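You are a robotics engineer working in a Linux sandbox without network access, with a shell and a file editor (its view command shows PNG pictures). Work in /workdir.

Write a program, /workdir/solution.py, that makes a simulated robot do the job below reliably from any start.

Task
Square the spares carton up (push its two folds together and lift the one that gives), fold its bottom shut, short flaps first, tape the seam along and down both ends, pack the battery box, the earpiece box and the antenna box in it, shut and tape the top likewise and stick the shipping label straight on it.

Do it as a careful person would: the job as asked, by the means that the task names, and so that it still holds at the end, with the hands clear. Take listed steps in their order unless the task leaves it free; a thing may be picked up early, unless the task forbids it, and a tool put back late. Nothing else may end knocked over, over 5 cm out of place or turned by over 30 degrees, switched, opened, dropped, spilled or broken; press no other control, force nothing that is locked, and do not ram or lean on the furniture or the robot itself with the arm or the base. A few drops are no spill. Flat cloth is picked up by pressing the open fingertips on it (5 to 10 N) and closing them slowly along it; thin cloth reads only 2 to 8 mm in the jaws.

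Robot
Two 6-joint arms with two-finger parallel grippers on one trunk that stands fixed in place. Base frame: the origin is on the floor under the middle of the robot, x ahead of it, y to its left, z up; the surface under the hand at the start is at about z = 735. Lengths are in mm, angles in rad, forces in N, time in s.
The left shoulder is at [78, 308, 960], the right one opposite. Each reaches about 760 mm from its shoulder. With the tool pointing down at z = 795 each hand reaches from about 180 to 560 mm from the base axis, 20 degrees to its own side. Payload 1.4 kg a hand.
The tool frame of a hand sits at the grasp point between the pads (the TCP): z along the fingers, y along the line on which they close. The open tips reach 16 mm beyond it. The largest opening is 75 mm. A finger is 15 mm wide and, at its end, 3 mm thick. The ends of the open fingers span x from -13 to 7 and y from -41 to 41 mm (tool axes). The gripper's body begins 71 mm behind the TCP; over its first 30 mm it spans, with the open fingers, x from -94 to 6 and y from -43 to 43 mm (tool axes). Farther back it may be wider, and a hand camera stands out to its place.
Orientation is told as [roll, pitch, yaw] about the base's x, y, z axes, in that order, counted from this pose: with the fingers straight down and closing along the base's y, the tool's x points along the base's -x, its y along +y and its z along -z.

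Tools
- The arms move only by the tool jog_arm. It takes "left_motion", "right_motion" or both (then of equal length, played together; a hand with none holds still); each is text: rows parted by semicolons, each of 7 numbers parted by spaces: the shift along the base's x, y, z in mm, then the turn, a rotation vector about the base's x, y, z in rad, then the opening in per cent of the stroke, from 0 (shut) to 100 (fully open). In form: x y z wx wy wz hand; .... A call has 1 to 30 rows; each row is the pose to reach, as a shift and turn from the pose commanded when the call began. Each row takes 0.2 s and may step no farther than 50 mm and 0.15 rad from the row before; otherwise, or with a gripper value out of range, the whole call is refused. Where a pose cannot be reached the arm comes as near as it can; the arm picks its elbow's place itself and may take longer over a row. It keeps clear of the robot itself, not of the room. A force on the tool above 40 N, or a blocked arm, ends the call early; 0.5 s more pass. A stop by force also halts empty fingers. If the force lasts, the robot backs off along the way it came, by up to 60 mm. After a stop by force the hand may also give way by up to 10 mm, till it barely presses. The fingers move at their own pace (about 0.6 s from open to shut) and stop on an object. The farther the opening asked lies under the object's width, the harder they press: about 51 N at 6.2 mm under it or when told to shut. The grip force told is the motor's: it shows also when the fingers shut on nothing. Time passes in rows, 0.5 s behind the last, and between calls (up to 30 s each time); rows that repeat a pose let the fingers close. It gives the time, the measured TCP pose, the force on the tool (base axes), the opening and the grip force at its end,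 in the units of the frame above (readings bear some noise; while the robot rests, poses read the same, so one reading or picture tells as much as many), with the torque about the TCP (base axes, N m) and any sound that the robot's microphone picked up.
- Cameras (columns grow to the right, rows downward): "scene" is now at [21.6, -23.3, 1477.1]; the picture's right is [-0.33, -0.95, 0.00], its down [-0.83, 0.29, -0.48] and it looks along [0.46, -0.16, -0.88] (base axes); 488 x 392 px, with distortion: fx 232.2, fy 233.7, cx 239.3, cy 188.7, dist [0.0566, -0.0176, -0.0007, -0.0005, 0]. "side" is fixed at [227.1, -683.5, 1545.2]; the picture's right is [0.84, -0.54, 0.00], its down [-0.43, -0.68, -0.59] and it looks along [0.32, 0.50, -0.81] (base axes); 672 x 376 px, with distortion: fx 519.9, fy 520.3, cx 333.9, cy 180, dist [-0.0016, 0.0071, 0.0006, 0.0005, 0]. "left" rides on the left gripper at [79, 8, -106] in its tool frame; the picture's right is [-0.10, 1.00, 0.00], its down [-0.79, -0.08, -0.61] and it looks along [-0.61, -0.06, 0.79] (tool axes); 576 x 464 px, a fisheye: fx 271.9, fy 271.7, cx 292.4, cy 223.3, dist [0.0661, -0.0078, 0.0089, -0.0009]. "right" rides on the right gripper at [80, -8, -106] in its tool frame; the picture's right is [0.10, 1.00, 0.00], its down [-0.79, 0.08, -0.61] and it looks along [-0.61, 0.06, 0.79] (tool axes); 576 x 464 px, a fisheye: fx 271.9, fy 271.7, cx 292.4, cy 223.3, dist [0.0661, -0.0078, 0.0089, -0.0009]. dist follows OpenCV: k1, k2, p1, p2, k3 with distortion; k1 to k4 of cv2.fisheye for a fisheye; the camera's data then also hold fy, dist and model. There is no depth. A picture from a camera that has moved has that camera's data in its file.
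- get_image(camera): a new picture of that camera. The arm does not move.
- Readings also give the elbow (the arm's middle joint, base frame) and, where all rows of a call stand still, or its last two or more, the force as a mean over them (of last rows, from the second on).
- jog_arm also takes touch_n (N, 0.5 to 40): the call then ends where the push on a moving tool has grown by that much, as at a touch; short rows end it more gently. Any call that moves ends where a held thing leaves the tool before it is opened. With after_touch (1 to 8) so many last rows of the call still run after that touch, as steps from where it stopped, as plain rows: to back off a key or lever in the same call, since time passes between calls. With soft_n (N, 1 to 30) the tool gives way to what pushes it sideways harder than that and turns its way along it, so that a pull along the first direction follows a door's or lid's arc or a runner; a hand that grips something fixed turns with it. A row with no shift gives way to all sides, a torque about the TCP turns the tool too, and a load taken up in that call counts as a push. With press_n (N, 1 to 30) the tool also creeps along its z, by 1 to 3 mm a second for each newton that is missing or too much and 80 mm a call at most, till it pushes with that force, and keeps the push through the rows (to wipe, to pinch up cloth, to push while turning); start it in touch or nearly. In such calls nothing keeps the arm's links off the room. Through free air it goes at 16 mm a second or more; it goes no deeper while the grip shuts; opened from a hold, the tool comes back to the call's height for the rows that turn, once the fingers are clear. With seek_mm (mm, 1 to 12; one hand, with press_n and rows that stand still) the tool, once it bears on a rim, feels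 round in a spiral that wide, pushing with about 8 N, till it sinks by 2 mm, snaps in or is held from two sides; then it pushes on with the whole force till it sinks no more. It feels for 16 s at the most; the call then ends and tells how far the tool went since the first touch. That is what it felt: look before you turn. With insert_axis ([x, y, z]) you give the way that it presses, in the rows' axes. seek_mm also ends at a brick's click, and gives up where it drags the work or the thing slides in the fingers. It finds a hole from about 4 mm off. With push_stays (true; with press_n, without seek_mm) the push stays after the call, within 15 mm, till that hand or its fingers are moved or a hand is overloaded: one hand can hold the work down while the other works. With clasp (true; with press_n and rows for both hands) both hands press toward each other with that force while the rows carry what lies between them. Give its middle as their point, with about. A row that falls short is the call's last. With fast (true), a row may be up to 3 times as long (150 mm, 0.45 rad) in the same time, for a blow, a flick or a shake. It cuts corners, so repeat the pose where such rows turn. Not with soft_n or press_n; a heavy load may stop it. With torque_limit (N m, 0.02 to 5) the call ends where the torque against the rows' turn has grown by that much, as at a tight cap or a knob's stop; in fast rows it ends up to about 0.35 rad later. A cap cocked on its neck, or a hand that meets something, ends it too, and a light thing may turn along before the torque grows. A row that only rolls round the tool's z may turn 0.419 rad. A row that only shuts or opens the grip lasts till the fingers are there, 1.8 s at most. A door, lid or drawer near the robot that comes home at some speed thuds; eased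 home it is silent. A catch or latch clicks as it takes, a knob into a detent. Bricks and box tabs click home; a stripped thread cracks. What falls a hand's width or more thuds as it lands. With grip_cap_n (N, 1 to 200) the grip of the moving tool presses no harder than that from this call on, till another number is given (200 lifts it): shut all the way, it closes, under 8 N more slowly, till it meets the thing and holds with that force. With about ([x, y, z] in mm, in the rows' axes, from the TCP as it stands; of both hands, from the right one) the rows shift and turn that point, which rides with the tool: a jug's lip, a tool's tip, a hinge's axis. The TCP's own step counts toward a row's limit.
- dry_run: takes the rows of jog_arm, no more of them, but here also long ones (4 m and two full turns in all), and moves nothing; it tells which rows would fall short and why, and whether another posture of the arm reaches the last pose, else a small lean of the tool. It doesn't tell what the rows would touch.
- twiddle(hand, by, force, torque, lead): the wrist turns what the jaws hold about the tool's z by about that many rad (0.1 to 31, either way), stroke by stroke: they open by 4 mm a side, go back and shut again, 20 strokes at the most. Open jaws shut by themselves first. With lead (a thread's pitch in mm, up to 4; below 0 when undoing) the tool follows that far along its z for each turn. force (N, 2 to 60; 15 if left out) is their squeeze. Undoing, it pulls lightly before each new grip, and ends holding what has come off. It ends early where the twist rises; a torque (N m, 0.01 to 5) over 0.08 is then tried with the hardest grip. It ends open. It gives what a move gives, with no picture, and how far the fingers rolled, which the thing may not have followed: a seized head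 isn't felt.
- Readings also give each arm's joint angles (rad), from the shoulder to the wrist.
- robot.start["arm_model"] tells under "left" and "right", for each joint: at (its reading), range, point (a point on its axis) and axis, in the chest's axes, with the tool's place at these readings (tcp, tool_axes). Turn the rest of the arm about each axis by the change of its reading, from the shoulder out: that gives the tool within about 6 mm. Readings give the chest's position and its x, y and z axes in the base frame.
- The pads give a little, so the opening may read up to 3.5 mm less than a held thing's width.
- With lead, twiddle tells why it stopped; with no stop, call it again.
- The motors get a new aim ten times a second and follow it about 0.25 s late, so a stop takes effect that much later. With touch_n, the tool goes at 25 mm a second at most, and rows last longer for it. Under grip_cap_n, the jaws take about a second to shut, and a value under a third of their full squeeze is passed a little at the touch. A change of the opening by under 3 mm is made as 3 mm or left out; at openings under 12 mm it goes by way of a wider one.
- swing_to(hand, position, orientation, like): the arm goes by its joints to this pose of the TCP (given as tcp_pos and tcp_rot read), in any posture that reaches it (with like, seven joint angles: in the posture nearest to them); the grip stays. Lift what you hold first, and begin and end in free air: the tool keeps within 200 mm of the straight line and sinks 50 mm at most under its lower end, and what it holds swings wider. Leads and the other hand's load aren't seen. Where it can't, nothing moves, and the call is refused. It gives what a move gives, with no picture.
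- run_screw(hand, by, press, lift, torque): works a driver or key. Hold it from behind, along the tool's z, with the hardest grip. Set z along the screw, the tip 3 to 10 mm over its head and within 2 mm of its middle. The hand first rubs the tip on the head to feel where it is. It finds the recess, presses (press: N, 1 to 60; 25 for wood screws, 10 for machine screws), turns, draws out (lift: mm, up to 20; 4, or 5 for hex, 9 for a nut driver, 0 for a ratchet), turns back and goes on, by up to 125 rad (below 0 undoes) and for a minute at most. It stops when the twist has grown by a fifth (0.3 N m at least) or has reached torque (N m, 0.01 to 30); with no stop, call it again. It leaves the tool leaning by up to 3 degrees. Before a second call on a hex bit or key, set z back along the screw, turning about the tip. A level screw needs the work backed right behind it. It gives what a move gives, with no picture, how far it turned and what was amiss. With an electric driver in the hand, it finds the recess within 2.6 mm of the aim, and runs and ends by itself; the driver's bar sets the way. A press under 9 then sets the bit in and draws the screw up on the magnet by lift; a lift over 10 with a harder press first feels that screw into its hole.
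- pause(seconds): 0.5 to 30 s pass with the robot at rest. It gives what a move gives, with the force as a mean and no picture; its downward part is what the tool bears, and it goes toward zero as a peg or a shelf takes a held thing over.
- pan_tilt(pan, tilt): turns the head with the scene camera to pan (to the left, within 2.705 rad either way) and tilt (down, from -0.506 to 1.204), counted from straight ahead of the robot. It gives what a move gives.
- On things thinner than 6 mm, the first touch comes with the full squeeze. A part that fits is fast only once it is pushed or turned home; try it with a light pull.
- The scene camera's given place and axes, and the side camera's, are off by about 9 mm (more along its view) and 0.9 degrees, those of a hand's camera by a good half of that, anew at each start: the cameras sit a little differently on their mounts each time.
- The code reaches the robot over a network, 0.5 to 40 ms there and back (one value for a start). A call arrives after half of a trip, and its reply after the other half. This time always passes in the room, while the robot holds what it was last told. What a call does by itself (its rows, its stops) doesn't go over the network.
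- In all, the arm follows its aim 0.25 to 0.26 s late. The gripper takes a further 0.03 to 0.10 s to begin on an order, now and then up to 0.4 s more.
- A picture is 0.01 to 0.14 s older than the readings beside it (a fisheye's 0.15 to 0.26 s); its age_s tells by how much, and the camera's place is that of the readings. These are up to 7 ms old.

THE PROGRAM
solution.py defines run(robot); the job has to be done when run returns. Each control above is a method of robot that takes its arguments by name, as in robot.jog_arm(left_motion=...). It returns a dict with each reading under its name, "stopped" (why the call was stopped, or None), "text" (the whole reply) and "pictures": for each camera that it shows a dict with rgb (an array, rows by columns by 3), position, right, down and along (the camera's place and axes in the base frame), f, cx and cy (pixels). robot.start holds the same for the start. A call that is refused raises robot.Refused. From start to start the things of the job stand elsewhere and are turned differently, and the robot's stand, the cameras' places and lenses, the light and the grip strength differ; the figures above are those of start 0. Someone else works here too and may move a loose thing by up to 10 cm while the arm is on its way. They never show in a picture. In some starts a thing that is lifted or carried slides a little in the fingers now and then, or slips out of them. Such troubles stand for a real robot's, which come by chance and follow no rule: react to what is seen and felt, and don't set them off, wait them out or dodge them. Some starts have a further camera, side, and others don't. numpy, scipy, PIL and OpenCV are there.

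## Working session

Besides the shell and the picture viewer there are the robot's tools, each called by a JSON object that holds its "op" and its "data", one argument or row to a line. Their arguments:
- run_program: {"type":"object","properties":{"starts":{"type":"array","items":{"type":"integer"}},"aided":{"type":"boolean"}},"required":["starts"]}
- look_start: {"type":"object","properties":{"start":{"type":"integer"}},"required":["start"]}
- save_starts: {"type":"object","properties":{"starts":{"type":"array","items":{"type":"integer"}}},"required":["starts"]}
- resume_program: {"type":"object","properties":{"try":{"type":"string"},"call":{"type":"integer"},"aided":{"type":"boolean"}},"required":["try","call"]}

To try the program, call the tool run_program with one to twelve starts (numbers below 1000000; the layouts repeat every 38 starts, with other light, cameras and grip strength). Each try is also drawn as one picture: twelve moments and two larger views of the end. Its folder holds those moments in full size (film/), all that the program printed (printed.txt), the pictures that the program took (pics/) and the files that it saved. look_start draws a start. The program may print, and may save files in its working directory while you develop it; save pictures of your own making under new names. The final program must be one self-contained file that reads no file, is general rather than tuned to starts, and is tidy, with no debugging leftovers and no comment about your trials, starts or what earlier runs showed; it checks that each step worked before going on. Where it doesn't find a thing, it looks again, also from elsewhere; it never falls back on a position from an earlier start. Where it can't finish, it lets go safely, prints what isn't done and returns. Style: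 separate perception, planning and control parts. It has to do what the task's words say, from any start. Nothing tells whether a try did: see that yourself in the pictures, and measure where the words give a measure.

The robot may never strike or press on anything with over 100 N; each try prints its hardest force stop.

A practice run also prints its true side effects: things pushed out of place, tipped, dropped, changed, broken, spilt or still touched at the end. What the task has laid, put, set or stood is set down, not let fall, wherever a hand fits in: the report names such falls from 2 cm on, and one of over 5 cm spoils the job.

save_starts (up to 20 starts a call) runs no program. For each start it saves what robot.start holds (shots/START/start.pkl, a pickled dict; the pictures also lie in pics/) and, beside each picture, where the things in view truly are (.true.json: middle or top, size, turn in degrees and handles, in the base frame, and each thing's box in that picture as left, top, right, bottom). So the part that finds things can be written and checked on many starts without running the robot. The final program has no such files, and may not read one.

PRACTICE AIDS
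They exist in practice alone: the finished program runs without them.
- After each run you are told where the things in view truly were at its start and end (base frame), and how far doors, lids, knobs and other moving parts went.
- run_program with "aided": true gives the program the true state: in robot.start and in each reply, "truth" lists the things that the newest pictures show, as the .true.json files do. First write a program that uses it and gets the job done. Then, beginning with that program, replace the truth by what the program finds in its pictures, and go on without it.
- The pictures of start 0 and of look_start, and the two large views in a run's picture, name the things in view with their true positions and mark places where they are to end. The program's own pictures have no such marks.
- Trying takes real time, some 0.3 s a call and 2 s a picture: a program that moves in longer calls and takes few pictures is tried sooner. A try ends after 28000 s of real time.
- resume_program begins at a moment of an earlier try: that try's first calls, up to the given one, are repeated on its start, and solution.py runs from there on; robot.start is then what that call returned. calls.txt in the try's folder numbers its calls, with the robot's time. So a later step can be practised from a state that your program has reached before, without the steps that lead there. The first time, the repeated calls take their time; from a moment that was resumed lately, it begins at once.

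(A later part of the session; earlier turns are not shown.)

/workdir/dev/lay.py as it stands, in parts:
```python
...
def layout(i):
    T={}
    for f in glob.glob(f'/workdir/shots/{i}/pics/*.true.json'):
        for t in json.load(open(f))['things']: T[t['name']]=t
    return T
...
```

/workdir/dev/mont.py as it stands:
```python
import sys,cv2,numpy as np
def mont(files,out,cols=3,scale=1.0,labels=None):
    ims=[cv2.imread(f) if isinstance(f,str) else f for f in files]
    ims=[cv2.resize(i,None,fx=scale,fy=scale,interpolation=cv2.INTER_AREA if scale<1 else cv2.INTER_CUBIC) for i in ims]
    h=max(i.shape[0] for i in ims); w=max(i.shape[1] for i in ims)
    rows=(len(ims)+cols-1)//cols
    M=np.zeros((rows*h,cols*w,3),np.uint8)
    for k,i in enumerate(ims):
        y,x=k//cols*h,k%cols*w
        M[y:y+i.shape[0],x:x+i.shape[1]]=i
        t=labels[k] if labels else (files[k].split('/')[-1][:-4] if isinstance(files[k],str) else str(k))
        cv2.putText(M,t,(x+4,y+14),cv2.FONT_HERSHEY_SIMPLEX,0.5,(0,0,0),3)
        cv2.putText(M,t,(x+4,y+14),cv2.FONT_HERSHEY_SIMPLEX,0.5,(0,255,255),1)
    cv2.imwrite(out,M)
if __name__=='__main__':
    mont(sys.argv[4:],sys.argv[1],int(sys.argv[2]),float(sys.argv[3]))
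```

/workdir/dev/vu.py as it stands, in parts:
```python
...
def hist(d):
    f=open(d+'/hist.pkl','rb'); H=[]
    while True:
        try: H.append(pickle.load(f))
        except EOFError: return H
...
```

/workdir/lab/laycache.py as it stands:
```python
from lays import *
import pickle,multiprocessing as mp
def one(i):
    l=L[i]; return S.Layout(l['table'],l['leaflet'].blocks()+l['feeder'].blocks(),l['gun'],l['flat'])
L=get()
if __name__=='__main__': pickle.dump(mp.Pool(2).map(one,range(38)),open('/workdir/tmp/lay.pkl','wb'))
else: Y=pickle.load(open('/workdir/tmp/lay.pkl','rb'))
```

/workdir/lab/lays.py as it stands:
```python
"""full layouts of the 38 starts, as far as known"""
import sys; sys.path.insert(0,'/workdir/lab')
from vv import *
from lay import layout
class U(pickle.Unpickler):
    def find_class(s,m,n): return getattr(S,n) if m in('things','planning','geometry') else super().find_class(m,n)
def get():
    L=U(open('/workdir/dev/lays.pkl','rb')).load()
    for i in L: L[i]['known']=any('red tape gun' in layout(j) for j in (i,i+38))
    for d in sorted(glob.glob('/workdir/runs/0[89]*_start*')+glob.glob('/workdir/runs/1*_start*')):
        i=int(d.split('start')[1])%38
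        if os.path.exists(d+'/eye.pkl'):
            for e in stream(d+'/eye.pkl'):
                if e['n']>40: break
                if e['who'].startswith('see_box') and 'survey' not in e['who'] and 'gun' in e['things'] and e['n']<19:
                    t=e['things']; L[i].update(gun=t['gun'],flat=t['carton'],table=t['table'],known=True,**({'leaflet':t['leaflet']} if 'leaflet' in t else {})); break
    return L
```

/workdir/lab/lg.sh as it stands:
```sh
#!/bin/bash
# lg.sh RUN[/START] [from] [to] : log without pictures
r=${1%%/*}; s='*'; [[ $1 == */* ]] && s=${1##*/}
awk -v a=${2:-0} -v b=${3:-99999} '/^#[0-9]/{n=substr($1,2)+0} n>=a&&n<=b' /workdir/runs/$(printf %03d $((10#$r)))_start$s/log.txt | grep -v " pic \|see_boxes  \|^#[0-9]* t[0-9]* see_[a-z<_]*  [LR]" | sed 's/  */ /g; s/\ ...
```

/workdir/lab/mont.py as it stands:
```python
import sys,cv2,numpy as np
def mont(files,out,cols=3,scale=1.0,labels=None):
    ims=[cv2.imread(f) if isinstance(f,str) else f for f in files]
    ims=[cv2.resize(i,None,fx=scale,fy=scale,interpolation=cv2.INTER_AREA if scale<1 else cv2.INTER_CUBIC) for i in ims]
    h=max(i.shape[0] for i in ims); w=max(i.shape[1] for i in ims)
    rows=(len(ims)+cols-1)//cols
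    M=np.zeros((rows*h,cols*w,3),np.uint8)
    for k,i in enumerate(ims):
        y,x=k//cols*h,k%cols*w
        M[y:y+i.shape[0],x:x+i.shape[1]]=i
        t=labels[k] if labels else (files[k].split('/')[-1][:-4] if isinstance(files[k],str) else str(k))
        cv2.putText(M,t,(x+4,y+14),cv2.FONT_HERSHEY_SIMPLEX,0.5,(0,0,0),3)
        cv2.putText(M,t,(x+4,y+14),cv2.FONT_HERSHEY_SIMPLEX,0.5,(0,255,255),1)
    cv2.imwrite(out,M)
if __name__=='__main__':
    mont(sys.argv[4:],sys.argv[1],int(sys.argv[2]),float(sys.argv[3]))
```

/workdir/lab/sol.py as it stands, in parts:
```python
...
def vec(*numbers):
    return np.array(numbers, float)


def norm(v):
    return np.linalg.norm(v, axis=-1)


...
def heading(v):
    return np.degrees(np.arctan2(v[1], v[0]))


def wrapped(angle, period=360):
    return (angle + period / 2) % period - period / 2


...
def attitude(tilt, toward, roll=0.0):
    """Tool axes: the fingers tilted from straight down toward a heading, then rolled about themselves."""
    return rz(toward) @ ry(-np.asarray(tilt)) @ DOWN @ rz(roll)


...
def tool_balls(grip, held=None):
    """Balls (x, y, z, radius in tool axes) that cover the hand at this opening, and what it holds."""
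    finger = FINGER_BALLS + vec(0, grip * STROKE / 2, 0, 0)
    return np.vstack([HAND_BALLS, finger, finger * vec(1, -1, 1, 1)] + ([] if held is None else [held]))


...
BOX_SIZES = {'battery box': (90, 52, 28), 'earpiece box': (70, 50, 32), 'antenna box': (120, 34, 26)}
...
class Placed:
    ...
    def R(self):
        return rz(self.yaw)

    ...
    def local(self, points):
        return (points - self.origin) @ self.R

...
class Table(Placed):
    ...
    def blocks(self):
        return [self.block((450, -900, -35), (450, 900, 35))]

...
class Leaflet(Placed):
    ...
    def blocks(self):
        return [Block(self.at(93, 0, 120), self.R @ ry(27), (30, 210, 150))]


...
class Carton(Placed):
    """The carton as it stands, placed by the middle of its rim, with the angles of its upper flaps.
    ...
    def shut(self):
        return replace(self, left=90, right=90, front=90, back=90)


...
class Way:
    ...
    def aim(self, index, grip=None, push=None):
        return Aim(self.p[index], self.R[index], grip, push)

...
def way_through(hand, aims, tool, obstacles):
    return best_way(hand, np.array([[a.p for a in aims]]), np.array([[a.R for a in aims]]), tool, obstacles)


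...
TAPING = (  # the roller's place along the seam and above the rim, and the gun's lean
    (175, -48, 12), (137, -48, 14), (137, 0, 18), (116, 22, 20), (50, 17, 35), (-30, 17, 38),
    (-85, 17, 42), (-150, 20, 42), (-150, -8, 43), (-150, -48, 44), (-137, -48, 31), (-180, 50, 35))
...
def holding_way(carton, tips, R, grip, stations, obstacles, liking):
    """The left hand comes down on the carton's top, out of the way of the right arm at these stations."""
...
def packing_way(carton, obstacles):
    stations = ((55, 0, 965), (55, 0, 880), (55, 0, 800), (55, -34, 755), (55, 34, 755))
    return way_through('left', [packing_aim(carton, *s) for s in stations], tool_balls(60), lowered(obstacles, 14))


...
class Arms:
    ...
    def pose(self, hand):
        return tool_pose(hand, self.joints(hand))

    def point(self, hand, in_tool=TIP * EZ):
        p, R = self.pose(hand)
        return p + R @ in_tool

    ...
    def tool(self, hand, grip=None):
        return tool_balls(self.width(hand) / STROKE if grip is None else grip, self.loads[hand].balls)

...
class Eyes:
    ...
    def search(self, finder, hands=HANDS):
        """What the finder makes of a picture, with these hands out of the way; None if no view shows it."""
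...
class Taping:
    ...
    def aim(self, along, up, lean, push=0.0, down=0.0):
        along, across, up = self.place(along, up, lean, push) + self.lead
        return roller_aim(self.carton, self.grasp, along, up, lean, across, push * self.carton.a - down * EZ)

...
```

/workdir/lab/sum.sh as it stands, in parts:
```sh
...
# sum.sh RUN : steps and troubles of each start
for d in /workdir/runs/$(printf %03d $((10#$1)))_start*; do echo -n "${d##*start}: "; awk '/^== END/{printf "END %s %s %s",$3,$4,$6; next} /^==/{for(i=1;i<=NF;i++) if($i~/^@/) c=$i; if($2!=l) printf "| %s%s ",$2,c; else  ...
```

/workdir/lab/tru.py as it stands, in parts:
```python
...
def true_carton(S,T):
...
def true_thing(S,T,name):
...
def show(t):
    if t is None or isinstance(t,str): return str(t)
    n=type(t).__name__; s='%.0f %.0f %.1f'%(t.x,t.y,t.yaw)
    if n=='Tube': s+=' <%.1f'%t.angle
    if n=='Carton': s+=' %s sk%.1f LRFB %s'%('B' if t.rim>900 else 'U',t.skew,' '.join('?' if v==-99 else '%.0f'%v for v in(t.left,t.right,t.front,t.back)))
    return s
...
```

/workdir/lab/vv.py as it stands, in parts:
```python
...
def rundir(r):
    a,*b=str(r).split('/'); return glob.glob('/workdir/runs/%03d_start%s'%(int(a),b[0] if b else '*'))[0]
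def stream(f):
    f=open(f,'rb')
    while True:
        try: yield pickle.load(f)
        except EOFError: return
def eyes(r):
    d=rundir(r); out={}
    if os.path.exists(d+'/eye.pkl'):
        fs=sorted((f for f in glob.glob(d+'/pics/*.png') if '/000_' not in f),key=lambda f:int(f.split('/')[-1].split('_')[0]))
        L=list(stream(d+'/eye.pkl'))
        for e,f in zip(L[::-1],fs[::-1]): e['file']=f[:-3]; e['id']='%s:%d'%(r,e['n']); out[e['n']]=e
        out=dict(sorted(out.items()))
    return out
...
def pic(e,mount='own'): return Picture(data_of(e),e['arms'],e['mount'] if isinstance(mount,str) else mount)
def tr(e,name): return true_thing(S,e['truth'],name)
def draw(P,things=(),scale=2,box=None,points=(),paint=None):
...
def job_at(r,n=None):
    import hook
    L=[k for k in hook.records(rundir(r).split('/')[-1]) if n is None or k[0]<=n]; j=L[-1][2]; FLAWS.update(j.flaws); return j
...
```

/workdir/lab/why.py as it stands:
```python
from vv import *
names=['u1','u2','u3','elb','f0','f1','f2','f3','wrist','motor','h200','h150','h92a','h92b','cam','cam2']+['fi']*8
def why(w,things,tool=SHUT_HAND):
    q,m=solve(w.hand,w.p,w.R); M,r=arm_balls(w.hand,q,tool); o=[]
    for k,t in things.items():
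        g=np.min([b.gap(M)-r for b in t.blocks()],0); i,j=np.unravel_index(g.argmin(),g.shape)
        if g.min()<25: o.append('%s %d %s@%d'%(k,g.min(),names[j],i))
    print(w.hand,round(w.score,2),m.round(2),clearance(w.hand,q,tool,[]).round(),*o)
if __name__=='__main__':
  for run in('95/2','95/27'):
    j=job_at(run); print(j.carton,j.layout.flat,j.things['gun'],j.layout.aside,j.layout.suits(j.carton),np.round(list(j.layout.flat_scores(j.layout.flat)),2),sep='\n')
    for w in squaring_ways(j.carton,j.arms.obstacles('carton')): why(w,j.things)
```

```bash
cd /workdir; export OMP_NUM_THREADS=1 PYTHONPATH=$PYTHONPATH:lab:tmp; cat > lab/tapes.py <<'E'
"""tapes.py RUN..: one line per taping: carton slide in climb / descend, true roller places"""
from vv import *
for run in sys.argv[1:]:
  for d in sorted(glob.glob('/workdir/runs/%03d_start*'%int(run))):
    K=None; o=None; prev=None
    for l in open(d+'/log.txt'):
        m=re.search(r'\| (-?\d+) (-?\d+) (-?[\d.]+) [BU] ',l)
        if m and l[0]=='#': K=np.array([float(x) for x in m.groups()]); rim=m[0][-2]
        if l[0]=='#': n=l.split()[0]; ph=re.search(r'move<(\w+)',l); ph=ph and ph[1]
        if 'ROLLER' in l: o=dict(n=n,K0=K,rim=rim,up=[],top=[],dn=[],K1=K,snap='')
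        m=re.search(r'aim \[(.*?)\] read \[(.*?)\] F \[(.*?)\] true \[(.*?)\]',l)
        if m and o:
            a,r,F,t=(np.array(x.split(),float) for x in m.groups())
            if len(a)>3 and a[3]<-3: o['up'].append('%d/%d'%(t[1],t[2]))
            if len(a)>4 and a[4]>6: o['top'].append(t[1]); o['K1']=K
            if len(a)>3 and a[3]>3: o['dn'].append('%d/%d'%(t[1],t[2]))
            if 'snap' in l: o['snap']+=' snap%d'%a[2]
        if o and (l.startswith('==') or l.startswith('!!')):
            f=lambda a,b:'%dmm %d°'%(norm((a-b)[:2]),(a-b)[2])
            print(d[14:].replace('_start','/'),o['n'],o['rim'],'climb',f(o['K1'],o['K0']),*o['up'][:5],'| top %d..%d'%(min(o['top'],default=0),max(o['top'],default=0)),'| down',f(K,o['K1']),*o['dn'][:4],o['snap'],l[:30].strip() if l[0]=='!' else ''); o=None
E
python3 lab/tapes.py 97; cat > tmp/a.py <<'E'
from why import *
j=job_at('97/27',240); j.things.pop('carton')
for rim in (920,836):
  K=j.layout.taping[rim].shut()
  for al in (-78,-100):
    o=[]
    for t in (25,30,35):
        w=holding_way(K,vec((al,0,10)),K.R@attitude(vec(t),0),100,TAPING[:4],j.layout.obstacles,0); w2=way_through('left',[w.aim(2)],tool_balls(100),[]); o.append('%.2f(%.2f)'%(w.score,w2.score))
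    print(rim,al,*o)
E
python3 tmp/a.py
```

```text
097/0 #288 B climb 102mm 19° -9/-54 -9/-52 -9/-50 -7/-51 -6/-30 | top -14..10 | down 5mm 3° 6/-22 11/-37 13/-52 16/-56  snap38 
097/0 #531 U climb 0mm 0° 5/-42 5/-26 6/-4 | top -11..9 | down 1mm 0° -3/-23 2/-38 3/-42 4/-45  snap38 
097/18 #314 B climb 0mm 0° 3/-47 3/-31 0/-3 | top -14..4 | down 1mm 0° -12/-23 -6/-38 -3/-55 -1/-57  snap38 
097/2 #234 B climb 0mm 0° 2/-52 4/-30 6/-1 | top -20..5 | down 0mm 1° -8/-22 -1/-36 0/-52 2/-55  snap38 
097/27 #245 B climb 0mm 0° -5/-44 -8/-44 -9/-45 -5/-46 -10/-19 | top 0..0 | down 94mm 17°  !! Trouble: the roller does no
097/27 #338 B climb 12mm 3° -5/-46 -10/-29 -2/-16 2/4 | top 1..5 | down 0mm 0°  !! Trouble: the left hand cann
097/27 #386 B climb 1mm 0° -1/-47 0/-27 1/-21 4/4 | top 1..5 | down 0mm 0°  !! Trouble: the left hand cann
097/5 #220 B climb 1mm 1° 9/-57 8/-32 9/-7 | top -5..8 | down 1mm 0° 2/-21 6/-35 8/-54 10/-57  snap38 
097/5 #459 U climb 1mm 0° 5/-45 6/-35 6/-7 | top -5..8 | down 0mm 0° 3/-24 6/-40 8/-45 8/-46  snap41 
097/6 #204 B climb 2mm 0° 2/-53 2/-34 2/-3 | top -21..4 | down 1mm 0° -7/-23 -3/-35 0/-51 1/-53  snap41 
097/6 #408 U climb 1mm 0° 3/-43 4/-30 6/-6 | top -9..3 | down 1mm 0° -3/-20 0/-37 2/-42 1/-44  snap41 
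097/7 #231 B climb 1mm 0° 2/-54 3/-37 5/-7 | top -18..5 | down 1mm 1° -10/-23 -4/-36 4/-52 4/-56  snap41 
097/7 #452 U climb 0mm 0° 3/-47 6/-32 4/-7 | top -14..6 | down 0mm 0° -7/-24 1/-37 2/-43 3/-44  snap15 snap38 
920 -78 -1.51(-0.70) -0.97(-0.14) -0.41(0.57)
920 -100 -1.05(-0.21) -0.51(0.50) 0.19(1.05)
836 -78 -0.56(0.17) -0.00(0.73) 0.71(1.29)
836 -100 -0.06(0.69) 0.64(1.25) 1.20(1.65)
```

```bash
cd /workdir; grep -h "aim \[136.5 *-[45][68]\. *14" runs/097*/log.txt | awk '{print $NF}' | tr '\n' ' '; echo; export OMP_NUM_THREADS=1 PYTHONPATH=$PYTHONPATH:lab:tmp; cat > lab/bx.py <<'E'
"""bx.py RUN/START from to name: left fingertips in the true box's axes"""
from vv import *
r,a,b,name=sys.argv[1],int(sys.argv[2]),int(sys.argv[3]),[k for k in BOX_SIZES if k.startswith(sys.argv[4])][0]
j=job_at(r,b); A=j.arms; t=None
for n,f,kw,st,who in stream(rundir(r)+'/hist.pkl'):
    T={x['name']:x for x in st.get('truth') or []}; t=T.get(name,t)
    if a<=n<=b and 'left_motion' in kw:
        A.state=st; B=true_thing(S,{name:t},name); p,R=A.pose('left')
        print(n,who.split('<')[0],'box',*np.array(t['centre']).astype(int),'yaw %d tilt %d'%(t['yaw'],t['tilt']),'tip',*B.local(A.point('left')).round().astype(int),'jaw %d'%wrapped(heading(R[:,1])-B.yaw-90,180),'w',st['left_width'],(st['stopped'] or '')[:60],st.get('heard',''))
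E
python3 lab/bx.py 97/27 82 87 bat; python3 lab/bx.py 97/27 93 108 bat; echo; python3 lab/bx.py 97/7 321 328 bat; echo; python3 lab/bx.py 97/0 388 394 bat; echo; python3 lab/bx.py 97/2 360 366 ant
```

```text
-2.] -2.] -2.] -2.] rip -1.] 2.] rip 0.] -3.] -2.] rip 1.] -1.] rip -1.] rip 1.] rip 
82 grip_box box 414 1 749 yaw -147 tilt 0 tip 4 3 63 jaw -1 w 74.9  
84 grip_box box 440 90 749 yaw -148 tilt 0 tip 72 67 16 jaw 0 w 74.9  
85 grip_box box 440 90 749 yaw -148 tilt 0 tip 72 65 13 jaw 0 w 0.0  
86 let_go box 440 90 749 yaw -148 tilt 0 tip 72 65 13 jaw 0 w 0.0  
87 let_go box 440 90 749 yaw -148 tilt 0 tip 73 65 66 jaw 0 w 0.0  
94 grip_box box 440 90 749 yaw -148 tilt 0 tip -88 -47 61 jaw -25 w 74.6  
96 grip_box box 440 90 749 yaw -148 tilt 0 tip -88 -40 15 jaw -25 w 74.6  
97 grip_box box 440 90 749 yaw -148 tilt 0 tip -88 -42 14 jaw -25 w 48.8  
98 slide_box box 440 90 749 yaw -148 tilt 0 tip -114 -29 16 jaw 3 w 48.8  
99 slide_box box 440 90 749 yaw -148 tilt 0 tip -127 -19 61 jaw 4 w 65.7  
100 see_carton box 440 90 749 yaw -148 tilt 0 tip -67 -303 248 jaw -31 w 65.7  
105 grip_box box 440 90 749 yaw -148 tilt 0 tip 4 0 64 jaw -1 w 74.9  
107 grip_box box 440 90 749 yaw -148 tilt 0 tip 2 3 27 jaw -1 w 74.6  
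108 grip_box box 442 88 749 yaw -148 tilt 0 tip 0 1 25 jaw -1 w 0.0  

321 grip_box box 494 168 749 yaw 29 tilt 0 tip 33 1 82 jaw 0 w 75.0  
323 grip_box box 494 168 749 yaw 29 tilt 0 tip 34 -1 14 jaw 0 w 75.0  
324 grip_box box 493 169 749 yaw 30 tilt 0 tip 35 -2 13 jaw 0 w 52.1  
325 take_box box 498 175 749 yaw 34 tilt 0 tip 28 -5 80 jaw -5 w 20.8 stopped in row 5 (left hand): the held thing left the tool;  
326 take_box box 498 175 749 yaw 34 tilt 0 tip 26 -6 80 jaw -5 w 10.9  
327 let_go box 498 175 749 yaw 34 tilt 0 tip 27 -6 81 jaw -5 w 44.7  
328 let_go box 498 175 749 yaw 34 tilt 0 tip 27 -6 81 jaw -5 w 44.7  

389 grip_box box 549 84 749 yaw -28 tilt 0 tip 38 25 83 jaw 18 w 74.9  
391 grip_box box 549 84 749 yaw -28 tilt 0 tip 39 25 25 jaw 18 w 74.9  
392 grip_box box 549 86 749 yaw -27 tilt 0 tip 35 21 20 jaw 17 w 24.3  
393 let_go box 549 84 749 yaw -28 tilt 0 tip 34 25 20 jaw 18 w 45.1  
394 let_go box 549 84 749 yaw -28 tilt 0 tip 34 25 20 jaw 18 w 45.1  

361 grip_box box 559 100 748 yaw 176 tilt 0 tip -41 -1 83 jaw 0 w 59.5  
363 grip_box box 559 100 748 yaw 176 tilt 0 tip -42 -1 31 jaw 0 w 59.5  
364 grip_box box 559 100 748 yaw 176 tilt 0 tip -42 7 29 jaw 0 w 23.0  
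365 let_go box 559 100 748 yaw 176 tilt 0 tip -42 -2 30 jaw 0 w 45.1  
366 let_go box 559 100 748 yaw 176 tilt 0 tip -42 -2 30 jaw 0 w 45.1  
```

```bash
cd /workdir; export OMP_NUM_THREADS=1 PYTHONPATH=$PYTHONPATH:lab:tmp; cat > lab/touch.py <<'E'
"""touch.py RUN/START hand n..: gaps between the arm (as measured) and the true things"""
from why import *
def touch(r,h,ns):
    j=job_at(r,max(ns)); A=j.arms; T={}
    for n,f,kw,st,who in stream(rundir(r)+'/hist.pkl'):
        now={x['name']:x for x in st.get('truth') or []}; T.update(now)
        K=true_carton(S,now) if now else None
        if isinstance(K,Carton): j.things['carton']=replace(K,skew=0,**{f:getattr(j.carton,f,0) for f in SIDES if getattr(K,f)==-99})
        if isinstance(K,Tube): j.things['carton']=K
        if n in ns:
            A.state=st; p,R=A.pose(h); j.things.update({k:true_thing(S,T,k) for k in BOX_SIZES if k in T}); print(r,n,end=' ')
            why(Way(h,0,p[None],R[None]),j.things,A.tool(h))
if __name__=='__main__': touch(sys.argv[1],sys.argv[2],[int(x) for x in sys.argv[3:]])
E
python3 lab/touch.py 97/2 left 363;  python3 lab/touch.py 97/27 left 107; cat > tmp/a.py <<'E'
from why import *
ims=[];lab=[]
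for r,n in (('97/2',359),('97/2',362),('97/27',104),('97/27',106),('97/0',386),('97/18',400)):
    e=eyes(r)[n]; P=pic(e); ims.append(draw(P,[],2.5,(vec(500,20,760),85)) if e['cam']=='scene' else draw(P,[],0.92)); lab.append('%s %d'%(r,n))
mont(ims,'/tmp/v.png',3,1,lab)
for r in (0,2,5,6,7,18):
    j=job_at('97/%d'%r); e=[e for e in eyes('97/%d'%r).values() if 'see_standing' in e['who'] and e['things']['carton'].rim<900][0]
    K=tr(e,'carton'); print(r,show(j.layout.packing)[:15],'| true',show(K)[:15],j.layout.packing.local(K.origin))
E
python3 tmp/a.py
```

```text
97/2 363 left 0 [0.3] [194.] feeder 17 fi@0 antenna box 11 fi@0
97/27 107 left 0 [0.8] [161.] feeder 19 fi@0 battery box 3 fi@0
0 430 -100 -60.0  | true 438 -100 -60.0  [4.3 6.9 0. ]
2 410 -100 -60.0  | true 418 -99 -61.0 U [3.3 7.8 0. ]
5 430 -115 -60.0  | true 422 -292 -73.0  [150.  -95.2   0. ]
6 430 -100 -60.0  | true 436 -93 -64.0 U [-3.  9.  0.]
7 430 -100 -60.0  | true 436 -95 -62.0 U [-1.9  7.6  0. ]
18 450 -55 -54.0 U | true 451 -47 -56.0 U [-5.4  5.5  0. ]
```

View /tmp/v.png

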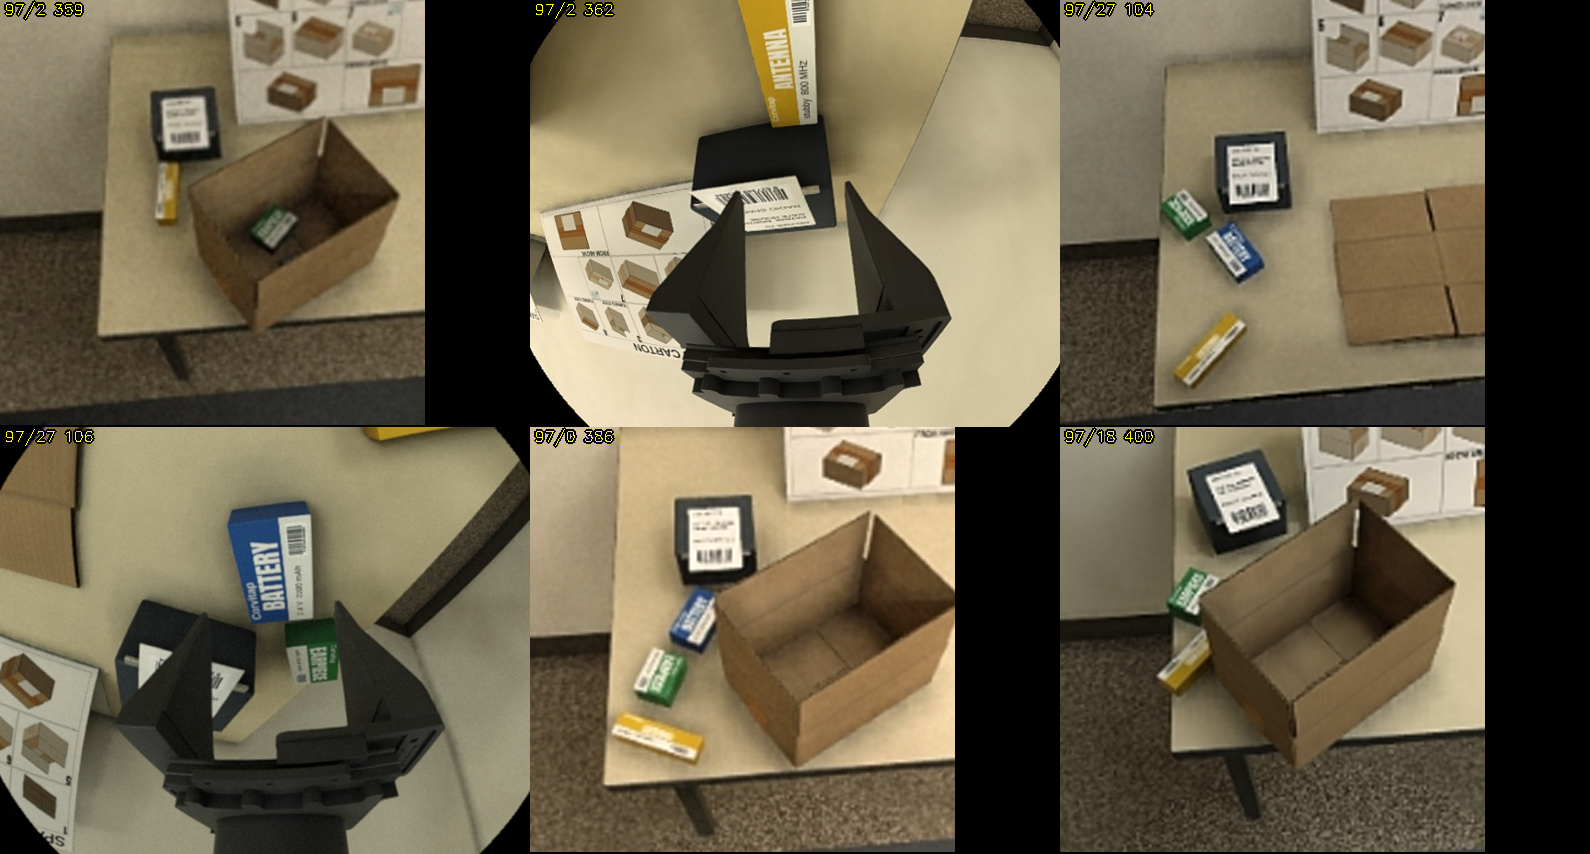

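```bash
cd /workdir; export OMP_NUM_THREADS=1 PYTHONPATH=$PYTHONPATH:lab:tmp; python3 lab/laycache.py; cat > tmp/a.py <<'E'
from laycache import *
from sol import *
o=[]
for i in sorted(range(38),key=lambda i:L[i]['table'].y-Y[i].packing.y)[:14]:
    t=L[i]['table']; p=Y[i].packing; o.append('%d: T%d,%d P%d,%d,%d'%(i,t.x,t.y,p.x,p.y,p.yaw))
print(*o,sep=' | ')
for x in (380,410,440,470):
    print(x,*['%s'%'/'.join('%d'%(10*packing_way(Carton(x,y,yaw,836),L[0]['table'].blocks()).score) for yaw in (-42,-54,-66,-78)) for y in (-60,-90,-120,-150,-180)],sep='\t')
E
python3 tmp/a.py; cat lab/parksim.py;  W=150 lab/lg.sh 97/5 283 322 | cut -c1-140 | awk 'NR%2==0' 
```

```text
18: T353,168 P450,-85,-54 | 3: T403,219 P490,-55,-48 | 33: T300,170 P430,-115,-60 | 31: T400,270 P490,-55,-48 | 27: T203,217 P430,-115,-60 | 2: T300,218 P430,-115,-60 | 0: T301,219 P430,-115,-60 | 6: T300,220 P430,-115,-60 | 8: T250,220 P430,-115,-60 | 11: T300,220 P430,-115,-60 | 12: T250,220 P430,-115,-60 | 13: T300,220 P430,-115,-60 | 21: T250,220 P430,-115,-60 | 22: T250,220 P430,-115,-60
380	12/12/12/12	12/12/12/12	10/11/10/7	4/5/4/2	-3/-1/-2/-4
410	12/12/12/12	12/12/10/7	6/6/5/2	0/0/-1/-3	-7/-6/-7/-9
440	12/11/9/6	7/6/4/2	1/1/-1/-3	-5/-4/-6/-9	-11/-10/-12/-14
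470	7/5/3/0	2/1/-2/-4	-4/-4/-6/-9	-9/-9/-12/-14	-15/-15/-17/-19
from laycache import *
def sim(i):
    l,y=L[i],Y[i]; rnd=np.random.default_rng(i); T={k:l[k] for k in('table','leaflet','feeder')}; T['gun']=y.aside; T['carton']=l['flat']; T.update({b.name:b for b in l['boxes']}); o=[]
    obs=lambda *w:[b for k,t in T.items() if k not in w for b in t.blocks()]
    for turn in range(12):
        mv=parking_moves([T[k] for k in BOX_SIZES],y.keep_out(T['carton']),obs('table',*BOX_SIZES),y)
        if mv:
            b,g=mv[0]; w=sliding_way(b,g,obs(b.name)); sh=min((1,.7,.4),key=lambda s:norm(b.toward(g,s).world(b.local(w.p[1]))-w.p[4])); T[b.name]=b.toward(g,sh).shifted(rnd.normal(0,3,2))
            gap=box_gaps(b,b.spot+np.linspace(0.15,1,12)[:,None]*(g.spot-b.spot),obs('table',b.name)).min()
            o.append('%s%d%s%s%s%s'%(b.name[0],norm(g.xy-b.xy),'t'*(g.yaw!=b.yaw).__int__(),'*%.1f'%sh if sh<.99 else '','(%.2f)'%w.score if w.score<.2 else '','g%d'%gap if gap<3 else ''))
        elif not y.suits(T['carton']): T['carton']=T['carton'].put(y.next_stop(T['carton'])).shifted(rnd.normal(0,5,2)); o.append('F')
        else: break
    s=squaring_line(T['carton'],obs('carton'))[1]; T['carton']=y.packing
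    g=[grasping_way(T[k],obs(*list(BOX_SIZES)[:j+1])).score for j,k in enumerate(BOX_SIZES)]
    ko=min(box_gaps(T[k],T[k].spot,y.keep_out(y.flat)[:17]) for k in BOX_SIZES)
    return '%d:%s%s%s%s;'%(i,' '.join(o),' SQ%.2f'%s if s<.25 else '',' GR%.2f'%min(g) if min(g)<.15 else '',' KO%d'%ko if ko<10 else '')
if __name__=='__main__': print(*mp.Pool(2).map(sim,[int(a) for a in sys.argv[1:]] or range(38)))
#284 t544 roll L[323 -82 948] F[-5 8 -1] R[467 -298 936] F[5 -8 -2] | 454 -148 -56.0 B sk1.2 LRFB 90 90 90 90
#286 t546 roll L[318 -75 982] F[-4 7 -5] R[456 -295 975] F[7 -9 0] | 427 -158 -58.0 B sk1.2 LRFB ? ? 90 ?
#288 t548 roll L[256 -69 986] F[-1 5 2] R[378 -297 976] F[7 -11 0] | 337 -168 -62.0 B sk1.2 LRFB ? ? 90 ?
#290 t550 roll L[286 -51 967] F[-9 12 -4] R[409 -278 958] F[2 -8 0] | 356 -155 -62.0 B sk1.2 LRFB ? ? ? ?
#292 t553 roll L[291 -45 908] F[-5 8 3] R[412 -274 904] F[-1 -5 2] | 336 -164 -63.0 B sk1.2 LRFB ? ? ? ?
#294 t554 roll L[311 -34 908] F[-6 8 0] R[432 -263 897] F[4 -6 2] | 347 -158 -63.0 B sk1.2 LRFB ? ? ? ?
#296 t557 roll L[359 -5 895] F[-7 9 0] R[480 -236 886] F[0 -5 1] | 379 -138 -63.0 B sk1.2 LRFB ? 0 ? ?
#298 t559 roll L[407 19 855] F[-2 8 1] R[529 -210 845] F[4 -9 0] | 420 -120 -61.0 B sk1.2 LRFB ? ? ? 0
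#300 t562 roll L[419 23 782] F[-4 6 2] R[542 -206 772] F[2 -9 3] | 438 -114 -62.0 U sk1.2 LRFB 0 -0 ? 0
#302 t564 roll L[396 48 794] F[4 -3 -4] R[559 -234 788] F[-5 1 1] | 441 -145 -56.0 U sk1.3 LRFB 0 0 ? 0
!! FALLBACK carton
 TAPED (-100, 0, 4) 0.075
 SEE carton 426 -291 -72.8 U sk-1.0 LRFB 0 1 0 0 | true 422 -292 -73.0 U sk1.3 LRFB 0 1 1 0
```

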